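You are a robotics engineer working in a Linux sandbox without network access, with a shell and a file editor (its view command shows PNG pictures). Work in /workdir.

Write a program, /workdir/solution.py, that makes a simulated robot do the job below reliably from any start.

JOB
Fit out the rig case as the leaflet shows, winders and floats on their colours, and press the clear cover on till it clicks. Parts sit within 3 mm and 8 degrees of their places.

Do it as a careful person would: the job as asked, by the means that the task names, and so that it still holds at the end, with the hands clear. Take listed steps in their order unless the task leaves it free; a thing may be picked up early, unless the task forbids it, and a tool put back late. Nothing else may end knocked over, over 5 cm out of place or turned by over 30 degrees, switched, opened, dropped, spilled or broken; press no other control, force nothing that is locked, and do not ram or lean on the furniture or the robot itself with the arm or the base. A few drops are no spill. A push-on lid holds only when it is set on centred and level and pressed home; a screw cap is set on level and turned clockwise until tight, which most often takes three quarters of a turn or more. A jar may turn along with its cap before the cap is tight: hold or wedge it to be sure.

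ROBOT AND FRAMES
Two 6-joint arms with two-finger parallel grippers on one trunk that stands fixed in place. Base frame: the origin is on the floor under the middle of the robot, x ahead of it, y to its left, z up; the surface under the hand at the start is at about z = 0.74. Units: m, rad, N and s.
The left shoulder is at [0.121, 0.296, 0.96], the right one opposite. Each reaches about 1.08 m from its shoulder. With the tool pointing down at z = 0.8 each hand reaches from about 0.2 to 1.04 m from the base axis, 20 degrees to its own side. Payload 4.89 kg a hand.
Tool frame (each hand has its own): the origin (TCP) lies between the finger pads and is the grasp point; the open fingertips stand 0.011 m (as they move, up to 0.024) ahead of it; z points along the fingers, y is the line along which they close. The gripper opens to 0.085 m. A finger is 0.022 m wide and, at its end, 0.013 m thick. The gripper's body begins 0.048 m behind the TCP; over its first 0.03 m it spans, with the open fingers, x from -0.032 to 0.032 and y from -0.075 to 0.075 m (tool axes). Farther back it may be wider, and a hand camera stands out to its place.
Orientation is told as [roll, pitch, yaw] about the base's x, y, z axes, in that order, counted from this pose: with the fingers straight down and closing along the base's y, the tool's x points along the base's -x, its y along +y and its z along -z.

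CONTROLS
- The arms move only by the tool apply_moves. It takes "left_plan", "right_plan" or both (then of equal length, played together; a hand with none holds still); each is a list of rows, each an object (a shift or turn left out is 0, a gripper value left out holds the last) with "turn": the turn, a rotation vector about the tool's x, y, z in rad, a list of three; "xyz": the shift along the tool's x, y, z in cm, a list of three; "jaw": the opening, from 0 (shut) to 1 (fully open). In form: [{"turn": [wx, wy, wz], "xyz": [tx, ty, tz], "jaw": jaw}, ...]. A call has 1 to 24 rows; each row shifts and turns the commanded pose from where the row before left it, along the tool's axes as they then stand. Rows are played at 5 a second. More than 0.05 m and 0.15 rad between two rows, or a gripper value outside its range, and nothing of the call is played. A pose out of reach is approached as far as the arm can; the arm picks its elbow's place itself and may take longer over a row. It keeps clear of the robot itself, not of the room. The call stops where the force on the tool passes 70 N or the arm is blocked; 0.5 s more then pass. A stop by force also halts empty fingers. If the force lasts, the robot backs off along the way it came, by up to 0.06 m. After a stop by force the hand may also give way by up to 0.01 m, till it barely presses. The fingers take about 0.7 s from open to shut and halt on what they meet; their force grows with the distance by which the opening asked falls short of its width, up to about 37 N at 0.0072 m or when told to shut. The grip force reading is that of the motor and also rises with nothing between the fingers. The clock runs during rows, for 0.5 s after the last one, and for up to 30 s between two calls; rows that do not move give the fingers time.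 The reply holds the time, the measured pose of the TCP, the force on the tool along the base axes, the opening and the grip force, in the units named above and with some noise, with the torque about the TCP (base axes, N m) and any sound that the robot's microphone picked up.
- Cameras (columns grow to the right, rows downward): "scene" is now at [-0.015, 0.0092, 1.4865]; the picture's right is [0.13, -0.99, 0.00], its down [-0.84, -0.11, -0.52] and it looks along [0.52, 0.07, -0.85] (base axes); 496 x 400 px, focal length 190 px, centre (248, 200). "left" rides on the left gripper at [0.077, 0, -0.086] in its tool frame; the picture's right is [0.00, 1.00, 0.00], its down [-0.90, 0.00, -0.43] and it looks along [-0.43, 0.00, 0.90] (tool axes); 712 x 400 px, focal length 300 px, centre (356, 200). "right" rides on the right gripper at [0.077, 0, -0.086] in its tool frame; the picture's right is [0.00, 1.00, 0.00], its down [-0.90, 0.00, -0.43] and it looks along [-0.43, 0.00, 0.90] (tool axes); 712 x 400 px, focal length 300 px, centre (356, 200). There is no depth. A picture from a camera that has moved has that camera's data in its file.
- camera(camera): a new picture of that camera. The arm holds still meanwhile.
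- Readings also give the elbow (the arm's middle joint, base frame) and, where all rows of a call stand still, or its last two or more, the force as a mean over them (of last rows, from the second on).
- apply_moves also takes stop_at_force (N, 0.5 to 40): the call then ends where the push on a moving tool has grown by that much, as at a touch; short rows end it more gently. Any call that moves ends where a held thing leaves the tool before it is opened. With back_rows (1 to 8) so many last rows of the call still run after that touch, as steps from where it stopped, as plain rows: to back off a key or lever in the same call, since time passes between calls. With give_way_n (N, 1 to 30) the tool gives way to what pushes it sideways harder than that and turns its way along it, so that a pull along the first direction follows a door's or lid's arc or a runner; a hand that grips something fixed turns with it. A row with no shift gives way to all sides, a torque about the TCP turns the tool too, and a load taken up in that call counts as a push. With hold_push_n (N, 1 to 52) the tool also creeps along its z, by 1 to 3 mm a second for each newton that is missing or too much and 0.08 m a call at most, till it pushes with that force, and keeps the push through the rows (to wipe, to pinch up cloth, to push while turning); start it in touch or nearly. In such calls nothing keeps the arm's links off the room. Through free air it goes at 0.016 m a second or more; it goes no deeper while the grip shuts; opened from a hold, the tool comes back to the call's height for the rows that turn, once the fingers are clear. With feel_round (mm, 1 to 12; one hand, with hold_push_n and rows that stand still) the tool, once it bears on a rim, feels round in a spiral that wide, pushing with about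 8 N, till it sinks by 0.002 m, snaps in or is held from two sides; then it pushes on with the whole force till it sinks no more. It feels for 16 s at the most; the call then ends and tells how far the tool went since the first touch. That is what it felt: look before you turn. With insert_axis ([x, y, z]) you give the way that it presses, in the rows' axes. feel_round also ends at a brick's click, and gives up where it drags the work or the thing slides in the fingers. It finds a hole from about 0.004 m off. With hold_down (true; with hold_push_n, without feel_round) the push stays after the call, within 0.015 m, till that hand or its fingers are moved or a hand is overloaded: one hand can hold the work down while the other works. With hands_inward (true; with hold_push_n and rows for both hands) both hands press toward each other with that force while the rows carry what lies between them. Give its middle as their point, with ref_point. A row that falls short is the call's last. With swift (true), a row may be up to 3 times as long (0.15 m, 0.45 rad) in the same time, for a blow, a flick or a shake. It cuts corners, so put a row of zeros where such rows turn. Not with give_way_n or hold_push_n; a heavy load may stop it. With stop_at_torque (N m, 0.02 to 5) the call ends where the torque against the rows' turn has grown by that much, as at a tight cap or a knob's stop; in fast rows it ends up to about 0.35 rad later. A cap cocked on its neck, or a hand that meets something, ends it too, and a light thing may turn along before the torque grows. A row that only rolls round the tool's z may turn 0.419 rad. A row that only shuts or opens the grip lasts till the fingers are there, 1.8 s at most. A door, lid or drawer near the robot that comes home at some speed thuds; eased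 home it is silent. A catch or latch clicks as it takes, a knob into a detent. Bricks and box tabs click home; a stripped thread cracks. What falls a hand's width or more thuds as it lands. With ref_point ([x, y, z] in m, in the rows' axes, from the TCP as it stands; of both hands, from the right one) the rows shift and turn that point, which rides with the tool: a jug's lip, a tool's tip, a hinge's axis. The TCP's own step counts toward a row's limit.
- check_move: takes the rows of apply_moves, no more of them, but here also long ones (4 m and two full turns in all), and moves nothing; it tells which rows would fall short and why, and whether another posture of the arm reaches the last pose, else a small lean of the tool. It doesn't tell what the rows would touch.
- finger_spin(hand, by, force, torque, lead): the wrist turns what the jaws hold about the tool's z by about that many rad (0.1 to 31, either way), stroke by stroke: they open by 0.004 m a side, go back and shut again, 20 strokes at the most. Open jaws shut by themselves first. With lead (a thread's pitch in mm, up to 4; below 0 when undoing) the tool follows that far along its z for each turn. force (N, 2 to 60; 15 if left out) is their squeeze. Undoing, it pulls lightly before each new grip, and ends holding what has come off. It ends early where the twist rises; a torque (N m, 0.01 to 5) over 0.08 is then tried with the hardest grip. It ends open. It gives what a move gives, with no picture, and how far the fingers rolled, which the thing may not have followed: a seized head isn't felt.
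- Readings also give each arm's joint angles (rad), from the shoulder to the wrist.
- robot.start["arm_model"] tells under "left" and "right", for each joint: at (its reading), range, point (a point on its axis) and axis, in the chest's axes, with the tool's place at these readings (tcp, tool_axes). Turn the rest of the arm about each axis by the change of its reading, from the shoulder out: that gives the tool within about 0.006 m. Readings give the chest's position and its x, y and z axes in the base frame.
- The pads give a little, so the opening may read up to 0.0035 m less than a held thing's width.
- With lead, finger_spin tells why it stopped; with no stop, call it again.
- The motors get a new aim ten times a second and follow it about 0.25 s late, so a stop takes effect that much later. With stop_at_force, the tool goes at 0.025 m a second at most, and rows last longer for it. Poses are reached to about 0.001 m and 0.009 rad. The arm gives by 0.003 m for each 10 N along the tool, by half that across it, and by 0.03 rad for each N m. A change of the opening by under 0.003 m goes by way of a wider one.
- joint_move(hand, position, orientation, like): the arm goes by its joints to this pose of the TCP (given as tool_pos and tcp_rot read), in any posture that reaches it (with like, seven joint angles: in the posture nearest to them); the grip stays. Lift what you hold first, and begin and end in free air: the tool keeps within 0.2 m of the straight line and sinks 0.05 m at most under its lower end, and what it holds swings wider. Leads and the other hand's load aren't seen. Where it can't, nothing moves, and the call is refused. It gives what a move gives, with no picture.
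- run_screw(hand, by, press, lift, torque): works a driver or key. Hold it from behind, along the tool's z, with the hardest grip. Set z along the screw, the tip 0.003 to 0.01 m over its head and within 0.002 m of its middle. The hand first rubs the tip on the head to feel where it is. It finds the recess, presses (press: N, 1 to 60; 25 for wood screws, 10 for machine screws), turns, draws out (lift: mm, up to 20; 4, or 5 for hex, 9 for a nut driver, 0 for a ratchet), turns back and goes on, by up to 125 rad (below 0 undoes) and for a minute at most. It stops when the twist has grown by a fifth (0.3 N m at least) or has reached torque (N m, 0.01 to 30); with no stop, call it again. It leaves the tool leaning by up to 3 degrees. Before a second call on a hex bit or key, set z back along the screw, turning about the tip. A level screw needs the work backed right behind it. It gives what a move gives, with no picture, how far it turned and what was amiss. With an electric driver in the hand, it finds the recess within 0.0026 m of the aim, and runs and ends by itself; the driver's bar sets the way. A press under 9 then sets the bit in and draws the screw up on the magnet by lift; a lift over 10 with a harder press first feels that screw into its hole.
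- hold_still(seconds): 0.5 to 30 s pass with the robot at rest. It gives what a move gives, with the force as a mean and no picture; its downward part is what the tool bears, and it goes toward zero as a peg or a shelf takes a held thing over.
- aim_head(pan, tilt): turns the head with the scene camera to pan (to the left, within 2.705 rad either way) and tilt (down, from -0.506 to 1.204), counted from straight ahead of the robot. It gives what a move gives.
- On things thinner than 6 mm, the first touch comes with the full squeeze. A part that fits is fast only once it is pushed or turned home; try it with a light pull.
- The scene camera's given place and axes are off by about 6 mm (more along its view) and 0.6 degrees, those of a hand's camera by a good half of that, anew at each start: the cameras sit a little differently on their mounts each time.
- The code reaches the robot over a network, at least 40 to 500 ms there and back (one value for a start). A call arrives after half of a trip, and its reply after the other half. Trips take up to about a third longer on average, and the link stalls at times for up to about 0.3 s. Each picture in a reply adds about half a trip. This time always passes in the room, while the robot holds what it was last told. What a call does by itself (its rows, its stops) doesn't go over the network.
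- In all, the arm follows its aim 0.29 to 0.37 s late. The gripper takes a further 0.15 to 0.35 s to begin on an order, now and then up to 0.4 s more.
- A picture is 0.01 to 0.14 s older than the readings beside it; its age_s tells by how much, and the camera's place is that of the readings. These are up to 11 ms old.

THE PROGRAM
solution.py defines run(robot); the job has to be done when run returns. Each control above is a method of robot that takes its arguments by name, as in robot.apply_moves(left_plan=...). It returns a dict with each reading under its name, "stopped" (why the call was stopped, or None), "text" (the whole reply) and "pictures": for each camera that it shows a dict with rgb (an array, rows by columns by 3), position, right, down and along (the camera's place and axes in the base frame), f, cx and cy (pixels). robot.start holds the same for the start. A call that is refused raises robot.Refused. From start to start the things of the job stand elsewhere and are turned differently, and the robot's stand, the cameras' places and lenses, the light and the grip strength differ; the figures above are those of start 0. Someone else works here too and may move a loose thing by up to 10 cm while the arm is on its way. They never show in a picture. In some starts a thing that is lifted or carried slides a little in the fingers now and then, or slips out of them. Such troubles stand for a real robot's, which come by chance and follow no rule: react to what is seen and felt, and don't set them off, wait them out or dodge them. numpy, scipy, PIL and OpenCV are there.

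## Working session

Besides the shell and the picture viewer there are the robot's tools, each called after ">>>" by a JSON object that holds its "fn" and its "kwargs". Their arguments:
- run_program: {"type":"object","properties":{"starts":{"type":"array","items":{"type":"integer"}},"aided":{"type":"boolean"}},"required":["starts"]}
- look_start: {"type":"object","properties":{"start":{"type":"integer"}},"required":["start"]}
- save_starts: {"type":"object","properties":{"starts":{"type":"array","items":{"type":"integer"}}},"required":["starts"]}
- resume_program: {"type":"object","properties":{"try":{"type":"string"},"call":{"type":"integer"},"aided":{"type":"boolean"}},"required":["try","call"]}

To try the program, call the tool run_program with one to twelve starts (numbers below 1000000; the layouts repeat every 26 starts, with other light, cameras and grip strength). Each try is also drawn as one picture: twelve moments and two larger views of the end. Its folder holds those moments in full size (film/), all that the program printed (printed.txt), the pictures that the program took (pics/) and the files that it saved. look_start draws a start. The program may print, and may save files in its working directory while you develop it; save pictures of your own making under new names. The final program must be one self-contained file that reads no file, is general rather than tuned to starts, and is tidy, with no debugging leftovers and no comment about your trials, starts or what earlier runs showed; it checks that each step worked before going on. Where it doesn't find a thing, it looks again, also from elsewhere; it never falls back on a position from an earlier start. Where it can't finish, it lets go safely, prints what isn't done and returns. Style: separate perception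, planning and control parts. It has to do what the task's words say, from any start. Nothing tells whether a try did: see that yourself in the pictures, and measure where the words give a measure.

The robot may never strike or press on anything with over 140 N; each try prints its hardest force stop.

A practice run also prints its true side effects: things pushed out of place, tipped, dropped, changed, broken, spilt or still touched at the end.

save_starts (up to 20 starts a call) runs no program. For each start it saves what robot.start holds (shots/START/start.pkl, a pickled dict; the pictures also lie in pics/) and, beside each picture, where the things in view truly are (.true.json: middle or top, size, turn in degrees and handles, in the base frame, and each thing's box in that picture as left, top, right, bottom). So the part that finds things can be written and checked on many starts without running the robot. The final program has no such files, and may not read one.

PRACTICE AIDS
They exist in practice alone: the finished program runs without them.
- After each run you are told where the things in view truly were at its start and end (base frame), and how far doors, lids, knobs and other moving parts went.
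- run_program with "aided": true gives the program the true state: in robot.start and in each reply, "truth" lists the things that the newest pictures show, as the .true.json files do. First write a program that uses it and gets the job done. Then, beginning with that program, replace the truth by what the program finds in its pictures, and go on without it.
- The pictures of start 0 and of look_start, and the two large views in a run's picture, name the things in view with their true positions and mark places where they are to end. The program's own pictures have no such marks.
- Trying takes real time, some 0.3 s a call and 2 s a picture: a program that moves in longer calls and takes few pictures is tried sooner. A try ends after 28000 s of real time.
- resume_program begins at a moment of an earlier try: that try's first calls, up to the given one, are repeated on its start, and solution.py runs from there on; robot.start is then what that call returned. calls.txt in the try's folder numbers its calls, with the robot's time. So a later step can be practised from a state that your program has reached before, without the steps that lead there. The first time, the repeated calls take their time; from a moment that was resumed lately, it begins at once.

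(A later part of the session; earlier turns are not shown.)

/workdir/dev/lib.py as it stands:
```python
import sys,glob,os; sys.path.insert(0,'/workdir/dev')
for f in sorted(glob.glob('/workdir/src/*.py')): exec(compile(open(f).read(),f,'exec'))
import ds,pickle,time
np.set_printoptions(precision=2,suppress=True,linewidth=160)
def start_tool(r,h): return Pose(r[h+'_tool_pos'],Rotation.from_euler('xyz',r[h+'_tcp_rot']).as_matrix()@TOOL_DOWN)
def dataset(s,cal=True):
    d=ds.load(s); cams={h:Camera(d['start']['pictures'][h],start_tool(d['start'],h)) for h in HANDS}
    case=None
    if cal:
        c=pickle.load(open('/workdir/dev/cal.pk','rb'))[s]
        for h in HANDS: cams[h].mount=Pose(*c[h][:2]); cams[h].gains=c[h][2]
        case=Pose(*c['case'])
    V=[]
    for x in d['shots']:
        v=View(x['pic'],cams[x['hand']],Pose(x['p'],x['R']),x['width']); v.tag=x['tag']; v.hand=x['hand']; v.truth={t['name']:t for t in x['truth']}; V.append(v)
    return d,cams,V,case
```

```bash
cd /workdir && cat src/g_lookout.py; cat dev/rp.py; cat dev/t_surv.py
```

```text
# ---------------------------------------------------------------- control: looking round

LOOK_DOWN = 0.44
OVERVIEWS = ((0.5, 0.22, 0.25), (0.42, 0.15, LOOK_DOWN), (0.45, 0.45, 0.3))
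CALIBRATION_VIEWS = ((0.0, 0.3, 0.0), (1.5, 0.1, 0.06), (1.5, 0.2, -0.08), (0.0, 0.0, 0.08),
                     (-1.5, 0.2, 0.08), (-1.5, 0.0, -0.06))
CLOSE_OFFSETS = np.array([(0, 0), (25, 0), (50, 0), (0, 45), (0, -45), (-40, 0), (0, 80), (0, -80)]) * MM
SURE = {"winder": 0.55, "tub": 0.46, "float": 0.44, "sinker": 0.42, "divider": 0.45, "cover": 0.45}


def leaning(yaw, pitch):
    return yawed(yaw) @ turn([0, pitch, 0]) @ TOOL_DOWN


def camera_at(hand, place, axes):
    """The tool pose with these axes that brings the hand's camera to this place."""
    return Pose(place - axes @ hand.camera.mount.p, axes)


class Lookout:
    """Takes the hand cameras round and keeps the scene up to date."""

    def __init__(self, hands):
        self.hands, self.scene = hands, Scene()
        self.calibrated = {}
        self.hand = hands["right"]

    def use(self, hand):
        """Make this the working hand; the other one gets out of its way."""
        for other in self.hands.values():
            if other is not hand:
                other.park()
        self.hand = hand
        return hand

    def view_from(self, hand, poses):
        """A list with the view from the first of these poses that the hand gets to, or an empty one."""
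        body = hand_surface(round(hand.opening / MM))
        reachable = itertools.compress(poses, hand.arm.inverse(poses)[1] > 0.1)
        for pose in itertools.islice((pose for pose in reachable if hand.skyline.room(pose.outward(body)) >= 8), 8):
            if self.use(hand).travel(pose):
                return [hand.look()]
        return []

    def ready_hands(self):
        return sorted(self.calibrated.values(), key=lambda hand: hand is not self.hand)

    def overview(self, hand, stations):
        return [view for x, y, pitch in stations for view in
                self.view_from(hand, [camera_at(hand, [x, y * hand.side, TABLE + 0.51], leaning(0, pitch))])]

    def case_views(self, hand, stations=CALIBRATION_VIEWS):
        """Views of the case from all round."""
        case, views = self.scene.case, []
        for yaw, pitch, aside in stations:
            poses = []
            for spin in (0, 0.4, -0.4):
                axes = leaning(wrap(2 * case.yaw + np.pi) / 2 + yaw + spin, pitch)
                right, down, along = (axes @ hand.camera.mount.R).T
                poses.append(camera_at(hand, case.p - 0.22 * along + 0.04 * down + aside * right, axes))
            views += self.view_from(hand, poses)
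        return views

    def calibrate(self, hand):
        """Refine the hand camera's mount and white balance on the empty case, and read its colours."""
        scene = self.scene
        for _ in range(3):
            views = self.case_views(hand)
            if len(views) < 4:
                return
            case, score = fit_mount(views, scene.case.p)
            print("calibrated", hand.name, len(views), round(score, 2))  #DBG
            if score > 0.75:
                hand.camera.gains = white_balance(views, case)
                scene.case, scene.seats = case, seats(*read_colours(views, case))
                self.calibrated[hand.name] = hand
                return
            scene.case = spot_case(views[-2:], *around(case.p, 0.13), (-8 * MM, 0, 8 * MM))
            hand.camera.mount = hand.camera.given

    def get_bearings(self):
        """Find the case and the board, calibrate the cameras, and survey the table."""
        scene, overviews = self.scene, []
        for stations in (OVERVIEWS[:2], OVERVIEWS[2:]):
            for hand in (self.hands["right"], self.hands["left"]):
                views = self.overview(hand, stations)
                overviews += views
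                if scene.case is None:
                    fits = [fit_case([view], [spot_case([view], *WORK_AREA)])[::-1] for view in views]
                    print("case", [round(f[0], 2) for f in fits])  #DBG
                    score, case = best_of(fits)
                    scene.case = case if score > 0.4 else None
                if scene.case is not None and hand.name not in self.calibrated:
                    self.calibrate(hand)
            scene.board = find_board(overviews) if self.calibrated else None
            if scene.board is not None:
                break
        else:
            return False
        views = self.survey(scene.board.p, 0.3)
        scene.leaflet = find_leaflet(overviews + views, scene.board)
        note("leaflet", "case leaflet", 0, scene.leaflet and scene.leaflet @ Pose([0, 0.095, 0.133]))  #DBG
        self.hands["left"].skyline = self.hands["right"].skyline = Terrain(leaflet_bodies(scene.leaflet))
        scene.assign(["cover"], scene.search(overviews, ["cover"], *WORK_AREA))
        for name, place in HOLDERS.items():
            scene.assign([name], [(*scene.refit(name, views, scene.board @ Pose(place)), name)])
        self.find_loose(views, scene.board.p, 0.32)
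        self.locate("cover")
        return True

    def find_loose(self, views, middle, radius):
        """Look anew for all round parts that were last seen within this radius, or not at all."""
        scene = self.scene
        for kinds in (("winder", "tub"), ("float",), ("sinker",)):
            names = [name for name in SHAPES if SHAPES[name].kind in kinds and name not in scene.seated
                     and (name not in scene.poses or np.abs(scene.poses[name].p - middle)[:2].max() < radius - 0.02)]
            scene.assign(names, scene.search(views, names, *around(middle, radius)))

    def survey(self, middle, radius):
        """Views from straight above that cover this radius round a point."""
        spread = radius - 0.13
        offsets = ((-0.45, 0.75), (0.4, 0.75), (1.0, 0.6), (1.0, -0.7), (0.4, -0.85), (-0.45, -0.85))
        if spread < 0.05:
            spread, offsets = 0.06, ((-0.5, 1.0), (1.0, 0.0), (-0.5, -1.0))
        views = []
        for offset in offsets:
            x, y = middle[:2] + spread * np.array(offset)
            for hand in self.ready_hands():
                place = [max(x, 0.27), y, TABLE + 0.36]
                taken = self.view_from(hand, [camera_at(hand, place, leaning(yaw, LOOK_DOWN)) for yaw in (0, 0.6, -0.6)])
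                views += taken
                if taken:
                    break
        return views

    def close_views(self, point, facings, height):
        """Views from close over the point, taken from well apart and near these yaws."""
        for hand in self.ready_hands():
            views = []
            for facing in facings:
                yaws = sorted(np.arange(-np.pi, np.pi, np.pi / 8), key=lambda yaw: abs(wrap(yaw - facing)))
                poses = [Pose([*(point[:2] + offset), height], leaning(yaw, 0)) for offset in CLOSE_OFFSETS for yaw in yaws]
                views += self.view_from(hand, [pose for pose in poses if all(
                    angle_between(pose.R[:, 0], view.tool.R[:, 0]) > 1.1 for view in views)])
            if len(views) == len(facings):
                return views
        return []

    def close_fit(self, name, guess):
        """Score and pose of the thing's best fit near the guess, and the close views that it comes from."""
        scene, shape = self.scene, SHAPES[name]
        facing, apart = (0.0, 0.7) if shape.round else (wrap(2 * guess.yaw) / 2, 1.0)
        height = max(TABLE + 0.125, guess.outward(shape.points)[:, 2].max() + 0.075)
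        views = self.close_views(guess.p, (facing - apart, facing + apart), height)
        if views and scene.off_board(guess.p) < 0.02:
            scene.track_board(views)
        if views and scene.in_case(guess.p, 0.05):
            self.track_case(views[-1])
        score, pose = scene.fit_closely(name, views, guess)
        note("examine", name, score, pose)  #DBG
        return score, pose, views

    def examine(self, name, guess, wary=True):
        """Look closely for the thing near this pose; True if it is there."""
        scene, sure = self.scene, SURE[SHAPES[name].kind]
        score, pose, views = self.close_fit(name, guess)
        if score > 0.8 * sure and np.linalg.norm((pose.p - guess.p)[:2]) > 0.02:
            score, pose, views = self.close_fit(name, pose)
        if score < sure:
            return False
        if wary and name in SINKERS and name not in scene.felt:
            for other in set(SINKERS) - {name, *scene.seated, *scene.felt}:
                rival, place = scene.fit_closely(other, views, pose)
                note("rival", other, rival, place)  #DBG
                if rival > score + 0.07 and np.linalg.norm(place.p - pose.p) < 0.008:
                    scene.relabel(name, other, place)
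                    return name in scene.poses and self.examine(name, scene.poses.pop(name), wary=False)
        scene.poses[name] = pose
        scene.refresh(views, pose.p, name)
        return True

    def sightings(self, name, last):
        """Lists of fits of a missing thing, from ever farther round where it was last."""
        scene = self.scene

        def surveyed(middle, radius):
            return scene.search(self.survey(middle, radius), [name], *around(middle, radius))

        def in_case():
            views = self.case_views(self.ready_hands()[0], CALIBRATION_VIEWS[:5])
            return scene.search_case(views, name) if views and SHAPES[name].round and self.track_case(views[0]) else []

        near_case = last is not None and scene.in_case(last.p, 0.06)
        if last is not None:
            yield surveyed(last.p, 0.14)
        if near_case and name not in SINKERS:
            yield in_case()
        for middle in (scene.case.p, scene.board.p) if near_case else (scene.board.p, scene.case.p):
            yield surveyed(middle, 0.32)
        if not near_case or name in SINKERS:
            yield in_case()

    def locate(self, name):
        """Find the thing where it was last seen, else nearby, else anywhere; True if it is found."""
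        last = self.scene.poses.pop(name, None)
        if last is not None and self.examine(name, last):
            return True
        for fits in self.sightings(name, last):
            for score, pose, _ in ranked(fits)[:3]:
                note("sighted", name, score, pose)  #DBG
                if score > 0.8 * FOUND[SHAPES[name].kind] and self.examine(name, pose):
                    return True
        return False

    def track_case(self, view, hidden=()):
        """Update the case's pose from a view; False if the view doesn't show it well enough."""
        scene = self.scene
        bodies = scene.bodies() + list(hidden)
        case, score = fit_case([view], [scene.case], bodies)
        if score < 0.6:
            case, score = max((case, score), fit_case([view], [spot_case([view], *around(case.p, 0.13))], hidden),
                              key=lambda fit: fit[1])
        note("case", "case", score, case)  #DBG
        if score > 0.45:
            scene.move_case(case)
        return score > 0.45
exec(open('/workdir/dev/lib.py').read())
def load_log(run):
    d=glob.glob(f'/workdir/runs/{run}*')[0]
    L=[x for f in sorted(glob.glob(d+'/log*.pk')) for x in pickle.load(open(f,'rb'))]
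    for m,k,r in L:
        for p in (r.get('pictures') or {}).values(): p['png']=p['rgb']; p['rgb']=None
    return L
def pic(L,i,c=None):
    r=L[i][2]['pictures']; p=dict(r[c or L[i][1]['camera']]); p['rgb']=cv2.imdecode(p['png'],1); return p
_w=open('/workdir/dev/wrap.py').read(); exec(_w[:_w.index('class _Rec')])
class Done(Exception): pass
class Replay:
    class Refused(Exception): pass
    def __init__(s,L,upto=None): s.L=L; s.i=0; s.upto=upto or len(L)-1; s.start=s.rep(0)
    def rep(s,i):
        d=dict(s.L[i][2])
        if d.get('pictures'): d['pictures']={c:pic(s.L,i,c) for c in d['pictures']}
        for t in d.get("truth") or []: _truth[_names.get(t["name"], t["name"].replace("rig ", ""))] = t
        _T['n']=i; return d
    def __getattr__(s,m):
        def f(**k):
            s.i+=1
            if s.i>s.upto: raise Done()
            if s.L[s.i][0]!=m: print('DIVERGED at',s.i,m,s.L[s.i][0]); raise Done()
            return s.rep(s.i)
        return f
def replay(run,upto=None):
    L=load_log(run); job=Job(Replay(L,upto))
    try: job.do()
    except Done: pass
    return job,L
def reading(L,i):
    while 'left_tool_pos' not in L[i][2]: i-=1
    return L[i][2]
def view_at(L,i,cams):
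    h=L[i][1]['camera']; r=reading(L,i); v=View(pic(L,i),cams[h],start_tool(r,h),r[h+'_gripper_width']); v.hand=h; v.i=i
    v.truth={_names.get(t["name"], t["name"].replace("rig ", "")):t for t in L[i][2].get('truth',[])}; return v
def cams_of(run):
    f=f'/tmp/cams_{run}.pk'
    if not os.path.exists(f):
        L=load_log(run); hands={}
        rb=Replay(L); rd=dict(rb.start); out={}
        for h in HANDS:
            c=Camera(rd['pictures'][h],start_tool(rd,h)); idx=[i for i,(m,k,r) in enumerate(L) if m=='camera' and k['camera']==h][:8]
            V=[view_at(L,i,{h:c}) for i in idx]; V=[v for v in V if v.pose.p[2]<1.05][:6]
            t=[v.truth['case'] for v in V if 'case' in v.truth][0]; g=level_pose(*t['centre'][:2],TABLE,np.radians(t['yaw']))
            case,sc=fit_case(V,[fit_case([v],[spot_case([v],*around(g.p,0.05))])[0] for v in V],calibrate=True)
            out[h]=(c.mount.p,c.mount.R,white_balance(V,case))
        pickle.dump(out,open(f,'wb'))
    o=pickle.load(open(f,'rb')); cams={}
    for h in HANDS:
        c=Camera.__new__(Camera); c.mount=c.given=Pose(*o[h][:2]); c.gains=o[h][2]; cams[h]=c
    return cams
def crop(v,p,r=60,z=3):
    c=np.round(v.project(np.array(p))).astype(int); im=np.pad(np.clip(v.rgb*110/np.median(v.rgb),0,255),((400,400),(400,400),(0,0)))
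    c=np.clip(c,-300,[1000,700])
    return cv2.resize(im[c[1]+400-r:c[1]+400+r,c[0]+400-r:c[0]+400+r],None,fx=z,fy=z,interpolation=cv2.INTER_CUBIC).clip(0,255)
def shots(L,a,b): return [i for i in range(a,min(b+1,len(L))) if L[i][0]=='camera']
def drawfit(v,name,pose,centre,r=55,z=3,paint=None,col=(0,255,0),im=None):
    c=np.round(v.project(np.array(centre))).astype(int)
    if im is None:
        if paint is None: im=crop(v,centre,r,z)
        else: im=np.dstack([cv2.resize(np.pad(paint*255,400)[c[1]+400-r:c[1]+400+r,c[0]+400-r:c[0]+400+r],None,fx=z,fy=z)]*3)
    im=np.ascontiguousarray(im).astype(np.uint8)
    if pose is not None:
        for pts,_,_ in outline(v,SHAPES[name],pose,3):
            for p in (v.project(pts)-c+r+0.5)*z: cv2.circle(im,(int(p[0]),int(p[1])),1,col,-1)
    return im
def scene_of(L,i,without=()):
    T={}
    for m,k,r in L[:i+1]:
        for t in r.get('truth') or []: T[_names.get(t["name"], t["name"].replace("rig ", ""))]=t
    sc=Scene(); lp=lambda t:level_pose(*t['centre'][:2],TABLE,np.radians(t['yaw']))
    sc.case=lp(T['case']); sc.board=lp(T['case parts board'])
    return sc,T
exec(open('/workdir/dev/pl.py').read()); exec(os.environ.get('SET',''))
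import re
for e in pickle.load(open('dev/surveys.pk','rb')):
    V=[unpack(d) for d in e['views']]; sc=scene_for(e); T=e['T']; o=''; t0=time.process_time()
    sc.leaflet=level_pose(*T['case leaflet']['centre'][:2],TABLE,np.radians(T['case leaflet']['yaw']))@Pose([0,-0.095,0])
    sc.poses={n:p for n,p in sc.poses.items() if not SHAPES[n].round or not re.search(sys.argv[1],n)}
    for kinds in (("winder", "tub"), ("float",), ("sinker",)):
        names=[n for n in SHAPES if SHAPES[n].kind in kinds and re.search(sys.argv[1],n)]
        fits=sc.search(V,names,*around(sc.board.p,0.32)); sc.assign(names,fits)
        for n in names:
            true=[f[0] for f in fits if f[2]==n and np.linalg.norm((f[1].p-T[n]['centre'])[:2])<0.008]
            false=[f[0] for f in fits if f[2]==n and min(np.linalg.norm((f[1].p-T[m]['centre'])[:2]) for m in names if m==n or 'sinker' in m)>0.03]
            er=np.linalg.norm(sc.poses[n].p-T[n]['centre'])*1000 if n in sc.poses else -1
            o+=f"|{n[:3]}{'L' if T[n]['tilt']>5 else ''} {100*max(true+[0]):.0f}/{100*max(false+[0]):.0f}"+(f" e={er:.0f}!" if not 0<=er<3 else '')
    print(e['src'],o,'%.0fs'%(time.process_time()-t0),flush=True)
```

```bash
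cd /workdir && cat src/c1_camera.py src/c3_things.py; ls dev | head -100; ls runs | tail -30
```

```text
# ---------------------------------------------------------------- perception: cameras

TABLE_GREENNESS = 0.04
EDGE_STEP = 0.06
STAND_EDGES = np.array([[0.168, 0.0, 0.802], [0.169, 0.0, 0.76]])


def above(value, limit, width):
    return np.clip((value - limit) / width + 0.5, 0, 1)


def below(value, limit, width):
    return 1 - above(value, limit, width)


def greenness(red, blue):
    return -0.77 * red - 0.64 * blue


def warmth(red, blue):
    return 0.64 * red - 0.77 * blue


def grey(red, blue):
    return below(np.abs(warmth(red, blue) - 0.03), 0.22, 0.1) * below(np.abs(greenness(red, blue)), 0.13, 0.06)


def neutral(red, blue):
    return grey(red, blue) * below(greenness(red, blue), 0.018, 0.022)


PAINTS = {
    "red": lambda r, b, v: above(r, 0.6, 0.3) * above(b + 0.42 * r, 0, 0.15),
    "orange": lambda r, b, v: above(r, 0.47, 0.14) * below(b + 0.42 * r, 0, 0.15),
    "yellow": lambda r, b, v: below(b, -0.8, 0.25) * below(np.abs(r - 0.13), 0.3, 0.12),
    "green": lambda r, b, v: below(r, -0.4, 0.3) * below(b - 0.5 * r, 0, 0.15),
    "blue": lambda r, b, v: above(b, 0.3, 0.2) * below(r, -0.05, 0.1),
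    "line": lambda r, b, v: below(r, -0.4, 0.3) * above(b - 0.5 * r, 0, 0.15) * below(b, 0.2, 0.2),
    "wood": lambda r, b, v: below(np.abs(r - 0.27), 0.15, 0.06) * below(np.abs(b + 0.47), 0.25, 0.08),
    "table": lambda r, b, v: grey(r, b) * above(greenness(r, b), 0.015, 0.015) * below(v, 1.45, 0.2),
    "white": lambda r, b, v: np.maximum(grey(r, b) * above(v, 1.35, 0.3),
                                        grey(r, b) * above(warmth(r, b) - 2 * greenness(r, b), 0.025, 0.05) * above(v, 0.9, 0.3)),
    "pale": lambda r, b, v: neutral(r, b) * above(v, 0.65, 0.3),
    "dull": lambda r, b, v: (below(np.log(v) + 8 * greenness(r, b) + 0.6 * warmth(r, b), -0.24, 0.64)
                             * below(np.hypot(r, b), 0.4, 0.2)),
    "lead": lambda r, b, v: (below(np.log(v) + 24 * greenness(r, b) + 0.6 * warmth(r, b), 0, 1)
                             * below(np.hypot(r, b), 0.4, 0.2)),
    "black": lambda r, b, v: below(np.hypot(r, b), 0.5, 0.3) * below(v, 0.62, 0.25),
}


class Camera:
    """A hand camera: its place on the tool and its white balance, both refined on the case."""

    def __init__(self, picture, tool):
        axes = np.array([picture["right"], picture["down"], picture["along"]]).T
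        self.given = tool.inverse() @ Pose(picture["position"], turn(turn_vector(axes)))
        self.mount = self.given
        self.gains = np.ones(3, np.float32)


class View:
    """One picture of a hand camera, with the pose and opening of the hand that took it."""

    def __init__(self, picture, camera, tool, opening):
        self.raw = np.asarray(picture["rgb"])
        self.focal = picture["f"]
        self.middle = np.array([picture["cx"], picture["cy"]]) - 0.5
        self.camera, self.tool, self.opening = camera, tool, opening
        self.maps = {}

    @property
    def pose(self):
        return self.tool @ self.camera.mount

    def rgb(self):
        return self.raw.astype(np.float32) * self.camera.gains

    def brightness(self):
        return np.log(self.raw.max(2).astype(np.float32) + 10)

    def tones(self):
        """Red and blue against green (as logarithms), and brightness against the work surface."""
        smooth = cv2.GaussianBlur(self.rgb, (0, 0), 0.7) + 4
        red, blue = (cv2.GaussianBlur(np.log(smooth[..., k] / smooth[..., 1]), (0, 0), 0.6) for k in (0, 2))
        value = smooth.max(2)
        table = (PAINTS["table"](red, blue, 1) * self.clear > 0.3)
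        surface = table | (PAINTS["wood"](red, blue, 1) * self.clear > 0.5)
        level = np.median(value[surface] if surface.mean() > 0.03 else value[self.clear > 0])
        if table.mean() > 0.08:
            tint = np.clip(np.median(greenness(red, blue)[table]) - TABLE_GREENNESS, -0.015, 0.02)
            red, blue = red + 0.77 * tint, blue + 0.64 * tint
        return red, blue, value / level

    def glints(self):
        """How strongly (0 to 1) a small bright spot shines at or next to each pixel."""
        spots = np.minimum(*(cv2.morphologyEx(self.brightness, cv2.MORPH_TOPHAT, np.ones(line))
                             for line in ((1, 9), (9, 1))))
        return np.clip(cv2.GaussianBlur(cv2.dilate(spots, np.ones((5, 5))), (0, 0), 1) / 0.5, 0, 1)

    def edges(self):
        """How clearly an edge runs through each pixel: cosine and sine of twice its normal's angle."""
        smooth = cv2.GaussianBlur(np.log(self.rgb + 12), (0, 0), 0.7)
        x, y = (cv2.Sobel(smooth, -1, *order) / 8 for order in ((1, 0), (0, 1)))
        doubled = (x * x - y * y).sum(2), 2 * (x * y).sum(2)
        return [cv2.GaussianBlur(part / (np.hypot(*doubled) + EDGE_STEP ** 2), (0, 0), 0.8) for part in doubled]

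    def paint(self, *names):
        """How well (0 to 1) each pixel matches one of these paints."""
        if names not in self.maps:
            self.maps = dict(list(self.maps.items())[-2:])
            self.maps[names] = np.minimum(sum(PAINTS[name](*self.tones) for name in names), 1)
        return self.maps[names]

    def clear(self):
        """1 where the picture isn't taken up by the hand's own fingers or by the robot's stand."""
        fingers = [self.tool.outward(box_corners(*box)) for box in finger_boxes(self.opening)]
        rays = (floor_grid((0, 0), self.raw.shape[1::-1], 1, 1) - [*self.middle, 0]) / [self.focal, self.focal, 1]
        ahead = (rays @ (np.cross(STAND_EDGES - self.pose.p, [0, 1, 0]) @ self.pose.R).T > 0).all(2)
        return (1 - self.covered(fingers, 4)) * ahead

    def covered(self, bodies, margin):
        """1 in and round the outlines of convex bodies, each given by its corner points."""
        mask = np.zeros(self.raw.shape[:2], np.float32)
        for corners in bodies:
            outline = cv2.convexHull(np.round(self.project(corners)).astype(np.int32))
            cv2.fillConvexPoly(mask, outline, 1)
        return cv2.dilate(mask, np.ones((2 * margin + 1,) * 2, np.uint8))

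    def project(self, points):
        local = self.pose.inward(points)
        return self.focal * local[..., :2] / np.maximum(local[..., 2:], 0.01) + self.middle

    def sample(self, image, pixels):
        """The image's values at the pixels; 0 outside of it."""
        form = pixels.shape[:-1] + image.shape[2:]
        if pixels.size == 0:
            return np.zeros(form, np.float32)
        grid = pixels.astype(np.float32).reshape(-1, *pixels.shape[-2:])
        return cv2.remap(image, grid, None, cv2.INTER_LINEAR).reshape(form)

    def at(self, image, points):
        return self.sample(image, self.project(points))

    def slopes(self, points, normals):
        """How far each point's pixel moves along its normal for a shift of the point."""
        pose = self.pose
        local = pose.inward(points)
        along = -(normals * local[:, :2]).sum(1) / local[:, 2]
        return (np.column_stack([normals, along]) * self.focal / local[:, 2:]) @ pose.R.T


def floor_grid(low, high, height, step):
    """Points of a level grid, indexed by y and x."""
    x, y = np.meshgrid(np.arange(low[0], high[0], step), np.arange(low[1], high[1], step))
    return np.stack([x, y, np.full_like(x, height)], -1)


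def best_offsets(strength, offsets, reach, merit=1.0):
    """Place, index and height of each row's best peak, preferring those near the middle."""
    peaks = np.zeros(strength.shape, bool)
    peaks[:, 1:-1] = (strength[:, 1:-1] >= strength[:, :-2]) & (strength[:, 1:-1] > strength[:, 2:])
    nearness = np.exp(-0.5 * (offsets / (0.8 * reach)) ** 2)
    best = (peaks * np.sqrt(np.maximum(strength, 0)) * merit * nearness).argmax(1)
    index = np.arange(len(best)), best.clip(1, len(offsets) - 2)
    before, peak, after = (strength[index[0], index[1] + k] for k in (-1, 0, 1))
    between = np.clip((before - after) / np.minimum(2 * (before - 2 * peak + after), -1e-6), -1, 1)
    return offsets[best] + between * (offsets[1] - offsets[0]), index, peak * peaks[index]


def robust_step(jacobian, misses, scale, stiffness, strain):
    """Gauss-Newton step on the misses, with springs of this stiffness against the strain."""
    step = np.zeros(jacobian.shape[1])
    for _ in range(4):
        weighted = jacobian.T / (1 + ((misses - jacobian @ step) / scale) ** 2)
        step = np.linalg.solve(weighted @ jacobian + np.diag(stiffness),
                               weighted @ misses - stiffness * strain)
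    return step


# ---------------------------------------------------------------- perception: the other things

def outline(view, shape, pose, spacing):
    """For each piece the points along its visible outline, with their normals in the picture."""
    loops = []
    for own, paints in shape.pieces:
        points = pose.outward(own)
        pixels = view.project(points)
        order = cv2.convexHull(pixels.astype(np.float32), returnPoints=False)[:, 0]
        loop = np.r_[order, order[0]]
        sides = np.diff(pixels[loop], axis=0)
        marks = np.r_[0, np.cumsum(np.linalg.norm(sides, axis=1))]
        at = np.linspace(0, marks[-1], int(np.clip(marks[-1] / spacing, 8, 250)), endpoint=False) + 0.01
        side = (np.searchsorted(marks, at) - 1).clip(0, len(order) - 1)
        samples = np.stack([np.interp(at, marks, points[loop, k]) for k in range(3)], 1)
        distance = np.linalg.norm(points.mean(0) - view.pose.p)
        loops.append((distance, samples, side, pixels[order], unit(sides[:, ::-1] * [1, -1]), paints))
    for distance, samples, side, _, normals, paints in loops:
        shown = np.ones(len(samples), bool)
        if shape.kind == "winder":
            shown &= np.abs(pose.inward(samples)[:, 2]) > 3.5 * MM
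        for other, _, _, corners, facing, _ in loops:
            if other < distance:
                shown &= (view.project(samples) @ facing.T - (corners * facing).sum(1)).max(1) > 1
        yield samples[shown], normals[side[shown]], paints


def match_outline(view, clear, shape, pose, reach, floor):
    """Where the picture has the thing's outline: points, slopes, misses and how sure each is."""
    scale = view.focal / max(np.linalg.norm(pose.p - view.pose.p), 0.05)
    reach = max(2.0, reach * scale)
    offsets = np.arange(-np.ceil(reach) - 2, np.ceil(reach) + 2.01, 0.5)
    for points, normals, paints in outline(view, shape, pose, 2):
        pixels = view.project(points)
        sighted = (view.sample(clear, pixels) > 0.99) & (points[:, 2] > floor)
        if sighted.sum() < 2:
            continue
        points, normals = points[sighted], normals[sighted]
        lines = pixels[sighted, None] + offsets[:, None] * normals[:, None]
        colour, paint = view.sample(view.rgb, lines), view.sample(view.paint(*paints), lines)
        colour = cv2.blur(colour, (1, 3))
        inner, outer = colour[:, 3:-5], colour[:, 5:-3]
        contrast = np.linalg.norm(outer - inner, axis=2) / ((outer + inner).max(2) / 2 + 15)
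        merit = (0.1 + 0.9 * paint[:, :-8]) * (1 - 0.7 * paint[:, 8:]) * view.sample(clear, lines)[:, 4:-4]
        misses, index, strength = best_offsets(contrast, offsets[4:-4], reach, merit)
        yield points, view.slopes(points, normals), misses, merit[index] * np.minimum(strength / 0.09, 1)


# How firmly a fit is tied to its guess: along, then about, the three axes.
LOOSE = np.array([1e3, 1e3, 1e3, 3.0, 3.0, 3.0])
RESTING = np.array([1e3, 1e3, 1e12, 1e9, 1e9, 3.0])
LEVEL = np.array([1e3, 1e3, 1e3, 1e9, 1e9, 3.0])
FAR, NEAR = (7, 5, 3, 2, 1.2), (2.5, 1.5, 1.2, 1.2)
LENGTHWISE = (7, 4, 22, 14) + FAR


def fit_shape(sights, shape, guess, stiffness, reaches, axes=np.eye(3), floor=0.0):
    """How well (0 to 1) the thing's outline meets the views near the guess, and at which pose.

    Sights are views with their masks. Reaches (mm) tell how far edges are sought in each round."""
    pose, score = guess, 0.0
    for reach in reaches:
        matches = [match for view, clear in sights
                   for match in match_outline(view, clear, shape, pose, reach * MM, floor)]
        if not matches:
            return 0.0, guess
        points, slopes, misses, sure = (np.concatenate(column) for column in zip(*matches))
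        rows = np.hstack([slopes @ axes, np.cross(points - pose.p, slopes) @ axes])
        strain = np.r_[(pose.p - guess.p) @ axes, turn_vector(pose.R @ guess.R.T) @ axes]
        weight = np.sqrt(sure)
        step = robust_step(rows * weight[:, None], misses * weight, 0.4 * reach, stiffness, strain)
        pose = pose.nudged(np.r_[axes @ step[:3], axes @ step[3:]])
        score = np.sum(sure / (1 + (misses - rows @ step) ** 4)) / max(len(sure), 30)
    return score, pose


EDGE_WEIGHT, PAINT_WEIGHT, GLINT_WEIGHT = 0.6, 0.4, 0.15


def eye_of(shape, pose):
    """Where a sinker at this pose has its bright wire eye, as a row of one point."""
    return pose.outward([[0, 0, shape.size[2] / 2 - 2.5 * MM]])


def shows_eye(view, shape, pose):
    return view.at(view.glints * view.clear, eye_of(shape, pose))[0] > 0.75


def shows_eye_over_cup(view, shape, seat):
    """Whether a seated sinker's eye shows, brighter than the rim of its cup, which may glint too."""
    smooth = cv2.GaussianBlur(view.brightness, (0, 0), 0.7)
    eye = eye_of(shape, seat) + np.vstack([radius * MM * circle(8) for radius in (0, 1, 2)])
    rim = seat.outward((shape.size[0] / 2 + 3 * MM) * circle(24) + (SEAT_DEPTH["sinker"] - shape.size[2] / 2) * UP)
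    return shows_eye(view, shape, seat) and view.at(smooth, eye).max() > np.percentile(view.at(smooth, rim), 75) + 0.03


def probes(view, shape, pose):
    """Pixels, layers of evidence and weights whose sum tells whether the thing is at this pose."""
    scale = view.focal / np.linalg.norm(pose.p - view.pose.p)
    loops = list(outline(view, shape, pose, max(2, 0.12 * shape.reach * scale)))
    points, normals = (np.vstack([loop[k] for loop in loops]) for k in (0, 1))
    pixels, (x, y), painted = view.project(points), normals.T, len(loops[0][0])
    band = normals[:painted] * max(1.5, 1.8 * MM * scale)
    found = [(pixels, layer, EDGE_WEIGHT * part / max(len(x), 1)) for layer, part in enumerate((x * x - y * y, 2 * x * y))]
    found += [(pixels[:painted] + reach * band, 2, PAINT_WEIGHT * share / max(painted, 1))
              for reach, share in ((-1, 0.5), (-2, 0.5), (1, -0.8))]
    if shape.kind == "sinker":
        found.append((view.project(eye_of(shape, pose)), 3, GLINT_WEIGHT))
    return (np.vstack([places for places, _, _ in found]),
            *(np.concatenate([np.broadcast_to(probe[k], len(probe[0])) for probe in found]) for k in (1, 2)))


def sweep(sights, shape, guesses, shifts):
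    """For each guess the shift that fits the views best: a list of scores and poses."""
    middle = np.mean([guess.p for guess in guesses], 0) + shifts.mean(0)
    gain, count = np.zeros((2, len(guesses), len(shifts)), np.float32)
    for view, clear in sights:
        centre = view.project(middle)
        moved = [view.project(guess.p + shifts) - centre for guess in guesses]
        marks = [probes(view, shape, Pose(middle, guess.R)) for guess in guesses]
        size = int(max(np.abs(mark[0] - centre).max(initial=1) for mark in marks)) + 2
        span = int(np.abs(moved).max()) + 2
        if size + span > 400:
            continue
        window = floor_grid([-size - span] * 2, [size + span + 1] * 2, 0, 1)[..., :2] + centre
        shown = view.sample(clear, window)
        layers = np.stack([view.sample(layer, window) * shown
                           for layer in (*view.edges, view.paint(*shape.pieces[0][1]), view.glints)])
        cuts = np.lib.stride_tricks.sliding_window_view(layers, (2 * span + 1,) * 2, (1, 2))
        shown = cv2.blur(shown, (size, size))
        for k, (pixels, layer, weights) in enumerate(marks):
            columns, rows = np.round(pixels - centre).astype(int).T + size
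            response = np.einsum("k,kij->ij", weights.astype(np.float32), cuts[layer, rows, columns])
            gain[k] += view.sample(response, moved[k] + span)
            count[k] += view.sample(shown, moved[k] + span + size)
    scores = gain / np.maximum(count, 0.7 * len(sights))
    return [(row.max(), guess.shifted(shifts[row.argmax()])) for guess, row in zip(guesses, scores)]


def shift_grid(span, lifts=(0.0,)):
    return np.vstack([floor_grid([-span] * 2, [span + MM / 2] * 2, lift, 1.25 * MM).reshape(-1, 3) for lift in lifts])


def rate(sights, shape, fit):
    """A fit's score with the paint inside the outline, and a sinker's eye, counted in."""
    score, pose = fit
    return (0.5 * score + 0.5 * sweep(sights, shape, [pose], np.zeros((1, 3)))[0][0]) * (1 if len(sights) > 1 else 0.8), pose


def presence(views, paints, grid):
    """Share of the views in which each point of the grid shows these paints."""
    seen = sum(view.at(view.clear, grid) for view in views)
    painted = sum(view.at(view.paint(*paints) * view.clear, grid) for view in views)
    return painted / np.maximum(seen, min(len(views), 1.5))


def patches(views, paints, low, high, height, radius):
    """Middles of the likeliest patches of these paints and of about this radius."""
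    step = 2 * MM
    grid = floor_grid(np.subtract(low, 0.04), np.add(high, 0.04), height, step)
    share = presence(views, paints, grid) ** 2
    size = radius / step
    stand_out = cv2.GaussianBlur(share, (0, 0), 0.6 * size) - cv2.GaussianBlur(share, (0, 0), 2 * size)
    peaks = stand_out == cv2.dilate(stand_out, np.ones((2 * int(size) + 3,) * 2, np.uint8))
    peaks &= (stand_out > 0.06) & (grid[..., :2] > low).all(2) & (grid[..., :2] < high).all(2)
    return grid[peaks][np.argsort(-stand_out[peaks])[:60]]


def spot_oblongs(views, paints, low, high, height, size, border, step):
    """Level poses, well apart, at which an oblong of these paints stands out from its border."""
    half = int(np.hypot(*size) / 2 / step + border / step) + 1
    grid = floor_grid(np.subtract(low, half * step), np.add(high, half * step), height, step)
    share = presence(views, paints, grid)
    cells = floor_grid([-half] * 2, [half + 1] * 2, 0, 1) * step
    best = turned = 0.0
    for yaw in np.radians(np.arange(-90, 90, 2)):
        beyond = (np.abs(cells @ yawed(yaw))[..., :2] - np.divide(size, 2)).max(2)
        inside, round_it = beyond < step / 2, (beyond > step) & (beyond < step + border)
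        template = (inside / inside.sum() - round_it / round_it.sum()).astype(np.float32)
        scores = cv2.matchTemplate(share, template, cv2.TM_CCORR)
        best, turned = np.maximum(best, scores), np.where(scores > best, yaw, turned)
    poses = []
    while best.max() > 0.25 and len(poses) < 3:
        row, column = np.unravel_index(best.argmax(), best.shape)
        poses.append(level_pose(*grid[row + half, column + half], turned[row, column]))
        cv2.circle(best, (int(column), int(row)), int(0.6 * size[0] / step), 0, -1)
    return poses
ba.py
ba2.py
base.py
cal.pk
collect.py
ds.py
dump.py
ed.py
ex.py
ex_020_start29.pk
ex_020_start33.pk
ex_020_start52.pk
ex_020_start92.pk
ex_021_start115.pk
ex_021_start118.pk
ex_021_start120.pk
ex_021_start122.pk
ex_021_start129.pk
ex_022_start135.pk
ex_022_start136.pk
ex_022_start139.pk
ex_022_start141.pk
ex_023_start157.pk
ex_023_start178.pk
ex_023_start180.pk
ex_024_start173.pk
ex_026_start17.pk
exp.py
faults.py
fits.pk
lead.pk
lg.sh
lib.py
mk_notes.py
mk_pairs.py
mont.py
pl.py
prof.py
reach.py
reach2.py
reach3.py
resume.py
rp.py
sinker_true.pk
sol_021.py
sol_022.py
sol_023.py
sol_024.py
sol_026.py
surveys.pk
t1.py
t2.py
t3.py
t4.py
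t5.py
t_board.py
t_board2.py
t_brink.py
t_case.py
t_case2.py
t_cmd.py
t_cmd2.py
t_cmd3.py
t_cmd4.py
t_cmd5.py
t_col.py
t_cov.py
t_cov2.py
t_cov3.py
t_cue.py
t_dbg.py
t_draw.py
t_early.py
t_ex.py
t_eye.py
t_false.py
t_held.py
t_kf.py
t_kf2.py
t_lead.py
t_lead2.py
t_ly.py
t_mc.py
t_moves.py
t_pairs.py
t_parts.py
t_pics.py
t_plan.py
t_pres.py
t_q.py
t_reach.py
t_reach2.py
t_reach3.py
t_reach4.py
t_reach5.py
t_replay.py
t_search.py
t_show.py
t_sink.py
t_slide.py
023_start164
023_start171
023_start173
023_start175
023_start177
023_start178
023_start179
023_start180
023_start181
024_start136
024_start139
024_start140
024_start141
024_start146
024_start150
024_start157
024_start160
024_start173
024_start178
024_start179
024_start180
025_start180
026_start0
026_start1
026_start17
026_start24
026_start3
026_start4
026_start6
026_start9
```

```bash
cd /workdir && cat src/f_hand.py; cat dev/wrap.py; cat dev/lg.sh
```

```text
# ---------------------------------------------------------------- control: one hand

TRAVEL_HEIGHT = TABLE + 0.092
MOST_ROWS = 24


class Setback(Exception):
    """A step didn't work out; the job looks again and goes on from what it finds.

    It may name the hand and the tool pose that didn't serve."""

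    def __init__(self, why, hand=None, tool=None):
        super().__init__(why)
        self.hand, self.tool = hand, tool


class Shortfall(Setback):
    """The arm didn't get as far as it was told to."""


class Obstruction(Setback):
    """The fingers met something that wasn't known to be there."""


class NoClick(Setback):
    """The cover was pressed on and didn't snap."""


def rows_through(start, poses):
    """The rows that lead the tool from the start through these poses."""
    steps = [a.inverse() @ b for a, b in zip([start] + poses, poses)]
    return [{"xyz": (100 * step.p).tolist(), "turn": turn_vector(step.R).tolist()} for step in steps]


def straight(start, shift, step):
    count = max(1, int(np.ceil(np.linalg.norm(shift) / step)))
    return [start.shifted(shift * (k + 1) / count) for k in range(count)]


class Aim:
    """The pose that the robot is told to hold. The arm misses it a little, so it is estimated (Kalman)."""

    def __init__(self, tool):
        self.pose, self.spread = tool, np.diag([1 * MM] * 3 + [0.003] * 3) ** 2

    def move(self, pose):
        """Rows are relative, so an error in the turn carries over into the place."""
        carry = np.eye(6)
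        carry[:3, 3:] = np.cross(pose.p - self.pose.p, np.eye(3))
        self.pose = pose
        self.spread = carry @ self.spread @ carry.T + np.diag([0.05 * MM] * 3 + [1e-4] * 3) ** 2

    def halt(self, tool, way):
        """A touch ended a straight move along this way where the tool now is."""
        self.move(self.pose.shifted(way * np.dot(tool.p - self.pose.p, way)))
        self.spread[:3, :3] += np.outer(way, way) * MM ** 2

    def observe(self, tool, scatter):
        miss = self.pose.step_to(tool)
        if np.linalg.norm(miss[:3]) > 6 * MM or np.linalg.norm(miss[3:]) > 0.03:
            self.spread = self.spread + np.diag([5 * MM] * 3 + [0.02] * 3) ** 2
        gain = self.spread @ np.linalg.inv(self.spread + np.diag([scatter] * 3 + [0.0025] * 3) ** 2)
        self.pose = self.pose.nudged(gain @ miss)
        self.spread = self.spread - gain @ self.spread


class Hand:
    """An arm with its gripper and camera. The hands share one dict of the latest readings."""

    def __init__(self, robot, name, readings):
        self.robot, self.name, self.readings = robot, name, readings
        chest = Pose(readings["chest position"], np.array(readings["chest axes"]).T)
        self.arm = Kinematics(readings["arm_model"][name], chest)
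        self.camera = Camera(readings["pictures"][name], self.tool)
        self.side = 1 if name == "left" else -1
        self.aim = Aim(self.tool)
        self.load, self.load_width = np.zeros((0, 3)), 0.0
        self.skyline = Terrain([])
        self.sounds = []
        self.parked = False

    def read(self, what):
        return np.array(self.readings[f"{self.name}_{what}"])

    @property
    def tool(self):
        return Pose(self.read("tool_pos"), Rotation.from_euler("xyz", self.read("tcp_rot")).as_matrix() @ TOOL_DOWN)

    @property
    def opening(self):
        return float(self.read("gripper_width"))

    @property
    def holding(self):
        return self.opening > 0.6 * self.load_width > 0

    def look(self):
        return View(self.robot.camera(camera=self.name)["pictures"][self.name], self.camera, self.tool, self.opening)

    def play(self, rows, **options):
        """Play the rows; returns why the robot stopped short, if it did."""
        self.parked = False
        for first in range(0, len(rows), MOST_ROWS):
            reply = self.robot.apply_moves(**{f"{self.name}_plan": rows[first:first + MOST_ROWS]}, **options)
            self.readings.update(reply)
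            self.sounds.append(str(reply.get("heard")))
            if reply["stopped"] or "out of reach" in reply["text"]:
                return reply["stopped"] or "out of reach"
        return None

    def move(self, poses, rest, **options):
        """Lead the tool through the poses; False if a touch that was asked for ended that."""
        start = self.aim.pose
        stopped = self.play(rows_through(start, poses) + [{}] * rest, **options)
        if not stopped:
            self.aim.move(poses[-1])
            self.aim.observe(self.tool, 0.6 * MM + 0.025 * np.linalg.norm(poses[-1].p - ([start] + poses)[-2].p))
        elif "as much as was asked" in stopped:
            self.aim.halt(self.tool, unit(poses[-1].p - start.p))
        else:
            self.aim = Aim(self.tool)
        if self.load_width and (not self.holding or "left the tool" in (stopped or "")):
            raise Setback("it slipped out of the fingers")
        if stopped == "out of reach":
            raise Shortfall(f"the {self.name} arm fell short of its way")
        if stopped and "as much as was asked" not in stopped:
            raise Setback(f"the {self.name} hand was stopped on its way")
        return not stopped

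    def shift(self, step):
        """Make a short move through free air: a shift and a turn."""
        count = int(max(np.linalg.norm(step[:3]) / 0.008, np.linalg.norm(step[3:]) / 0.05)) + 1
        self.move([self.aim.pose.nudged(step * (k + 1) / count) for k in range(count)], 1)

    def line_up(self, goal, tolerance=0.4 * MM):
        """Bring the tool exactly over the goal, going by its readings."""
        for _ in range(3):
            miss = self.tool.step_to(goal) * [1, 1, 0, 1, 1, 1]
            if np.linalg.norm(miss[:3]) < tolerance and abs(miss[5]) < 8 * tolerance and np.linalg.norm(miss[3:]) < 0.015:
                return
            self.shift(miss)

    def lower(self, height, force, step):
        """Go straight down to this height, ever slower; False if a touch ended that."""
        poses, drop = [self.aim.pose], self.aim.pose.p[2] - height
        while drop > 0.1 * MM:
            row = min(drop, np.clip((drop - 0.015) / 4, step, 5 * MM))
            poses.append(poses[-1].shifted(-row * UP))
            drop -= row
        return len(poses) == 1 or self.move(poses[1:], 0, stop_at_force=force)

    def descend(self, goal, force, step):
        """Go over the goal and down to it; False if a touch ended that."""
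        miss = self.aim.pose.step_to(goal) * [1, 1, 0, 1, 1, 1]
        if np.linalg.norm(miss[:3]) > 0.5 * MM or np.linalg.norm(miss[3:]) > 0.005:
            self.shift(miss)
        return self.lower(goal.p[2], force, step)

    def lift(self, height):
        self.shift(np.r_[height * UP, 0, 0, 0])

    def wipe(self, shift, force):
        """Move sideways while pressing down lightly."""
        self.play(rows_through(self.aim.pose, straight(self.aim.pose, shift, 2 * MM)) + [{}], hold_push_n=force)
        self.aim = Aim(self.tool)

    def back_off(self, opening):
        """Open the fingers and draw them back the way they point."""
        self.load, self.load_width = np.zeros((0, 3)), 0.0
        self.set_opening(opening)
        self.move(straight(self.aim.pose, -0.07 * self.tool.axis, 0.012), 0)

    def set_opening(self, opening):
        self.play([{"jaw": float(np.clip(opening / FULL_OPENING, 0, 1))}, {}])

    def let_go(self, opening):
        self.load, self.load_width = np.zeros((0, 3)), 0.0
        self.set_opening(opening)
        self.rise()

    def raised(self, pose):
        """The pose, lifted if need be till hand and load pass over everything."""
        lowest = pose.outward(np.vstack([hand_corners(0.02), self.load]))[:, 2].min()
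        return pose.shifted(max(0.0, TRAVEL_HEIGHT - lowest) * UP)

    def rise(self):
        shift = self.raised(self.aim.pose).p - self.aim.pose.p
        if shift[2] > 3 * MM:
            self.move(straight(self.aim.pose, shift, 0.012), 0)

    def route(self, waypoints):
        """Poses at travel height from where the hand is over each of the waypoints; gently with a load."""
        poses, joints = [self.raised(self.aim.pose)], self.read("joint angles")[self.arm.live]
        step = 0.028 if self.load_width else 0.045
        for waypoint in map(self.raised, waypoints):
            poses += map(self.raised, self.arm.path(poses[-1], joints, waypoint, step))
            joints = self.arm.inverse([waypoint])[0][0]
        return self.vaulted(poses, step)

    def vaulted(self, poses, step):
        """The route, led over the tall things if it comes near them: straight up, across and straight down."""
        girth = np.vstack([hand_corners(self.opening), self.load, [0, 0, -0.3]])
        lifts = [self.skyline.lift_over(pose.outward(girth)) for pose in poses]
        height = max((pose.p[2] + lift for pose, lift in zip(poses, lifts) if lift > 0), default=0)
        if not height:
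            return poses
        high = [pose.shifted(max(0, height - pose.p[2]) * UP) for pose in poses]
        return (poses[:1] + straight(poses[0], high[0].p - poses[0].p, step)
                + high + high[-1:] + straight(high[-1], poses[-1].p - high[-1].p, step))

    def in_reach(self, poses):
        """Whether the robot itself finds these poses within reach, in this order."""
        picked = np.unique(np.linspace(0, len(poses) - 1, MOST_ROWS).round().astype(int))
        rows = rows_through(self.aim.pose, [poses[k] for k in picked])
        try:
            return "every row is in reach" in self.robot.check_move(**{f"{self.name}_plan": rows})["text"]
        except self.robot.Refused:
            return False

    def ways_to(self, goal):
        """Checked routes to over the goal: straight, or else bent away from the robot."""
        if self.arm.inverse([self.raised(goal)])[1][0] < 0.03:
            return
        middle = (self.tool.p + goal.p) / 2
        detour = Pose([max(middle[0], 0.42), middle[1], max(middle[2], 0.9)], TOOL_DOWN)
        outward = self.tool.shifted([0.1, 0, 0])
        for waypoints in ([goal], [detour, goal], [outward, detour, goal]):
            poses = self.route(waypoints)
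            yield poses[1:] if self.in_reach(poses + [goal.shifted([-2 * MM, 0, -3 * MM])]) else None

    def can_reach(self, goal):
        return any(self.ways_to(goal))

    def travel(self, goal):
        """Go up and across to over the goal; False if there is no way."""
        for tried in range(3):
            try:
                self.rise()
                poses = next(filter(None, itertools.islice(self.ways_to(goal), tried, None)), None)
                if poses is not None:
                    self.move(poses, 2)
                return poses is not None
            except Shortfall:
                pass
        return False

    def park(self):
        if not self.parked:
            self.parked = self.travel(Pose([0.4, 0.38 * self.side, 1.4], TOOL_DOWN))


import pickle, traceback, time
np.set_printoptions(precision=2, suppress=True, linewidth=200)
_log = []; _truth = {}; _T = {"n": 0}
_names = {"spare hook tub": "tub", "clear cover": "cover"}
def note(what, name, score, pose):
    t = _truth.get(name)
    if pose is None: print(f"  [{_T['n']}]", what, name, "none"); return
    o = f"  [{_T['n']}] {what} {name} {score:.2f} at {(pose.p*1000).round(1)} tilt {np.degrees(np.arccos(np.clip(pose.axis[2],-1,1))):.1f} yaw {np.degrees(pose.yaw):.1f}"
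    if t: o += f" | err {((pose.p-t['centre'])*1000).round(1)} true tilt {t['tilt']} yaw {t['yaw']}"
    print(o)
class _Rec:
    def __init__(s, r): s.r = r; s.start = r.start; s.Refused = r.Refused; s.keep("start", {}, r.start)
    def keep(s, m, k, rep):
        d = dict(rep)
        if d.get("pictures"): d["pictures"] = {c: {**p, "rgb": cv2.imencode(".png", np.asarray(p["rgb"]))[1]} for c, p in d["pictures"].items()}
        for t in d.get("truth") or []: _truth[_names.get(t["name"], t["name"].replace("rig ", ""))] = t
        _log.append((m, k, d)); _T["n"] = len(_log) - 1
        if m == "apply_moves" and (rep["stopped"] and "stop_at_force" not in k): print(f"  [{_T['n']}] STOP", rep["stopped"])
        if m == "apply_moves":
            for key in rep:
                if "sound" in key or "hear" in key: print(f"  [{_T['n']}] SOUND", rep[key])
    def __getattr__(s, m):
        def f(**k):
            rep = getattr(s.r, m)(**k); s.keep(m, k, rep); return rep
        return f
_run = run
def run(robot):
    import builtins
    out = open("log.txt", "w"); real = builtins.print
    def both(*a, **k):
        real(*a, file=out, flush=True)
        if not str(a[0]).startswith((" ", "ca")): real(*a)
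    globals()["print"] = both
    try: _run(_Rec(robot))
    except Exception: both("CRASH " + traceback.format_exc()[-1500:])
    finally:
        for k in range(0, len(_log), 150): pickle.dump(_log[k:k + 150], open(f"log{k:04d}.pk", "wb"))
        both(" cpu", round(time.process_time()))
#!/bin/bash
# lg.sh run pattern
grep -v "^left_\|^right_\|^head\|^stopped" runs/$1*/log.txt | grep -E "$2" | sed -E 's/ at \[[^]]*\]//; s/ +/ /g; s/true tilt/tt/; s/time: .*//' | cut -c1-${3:-150}
```

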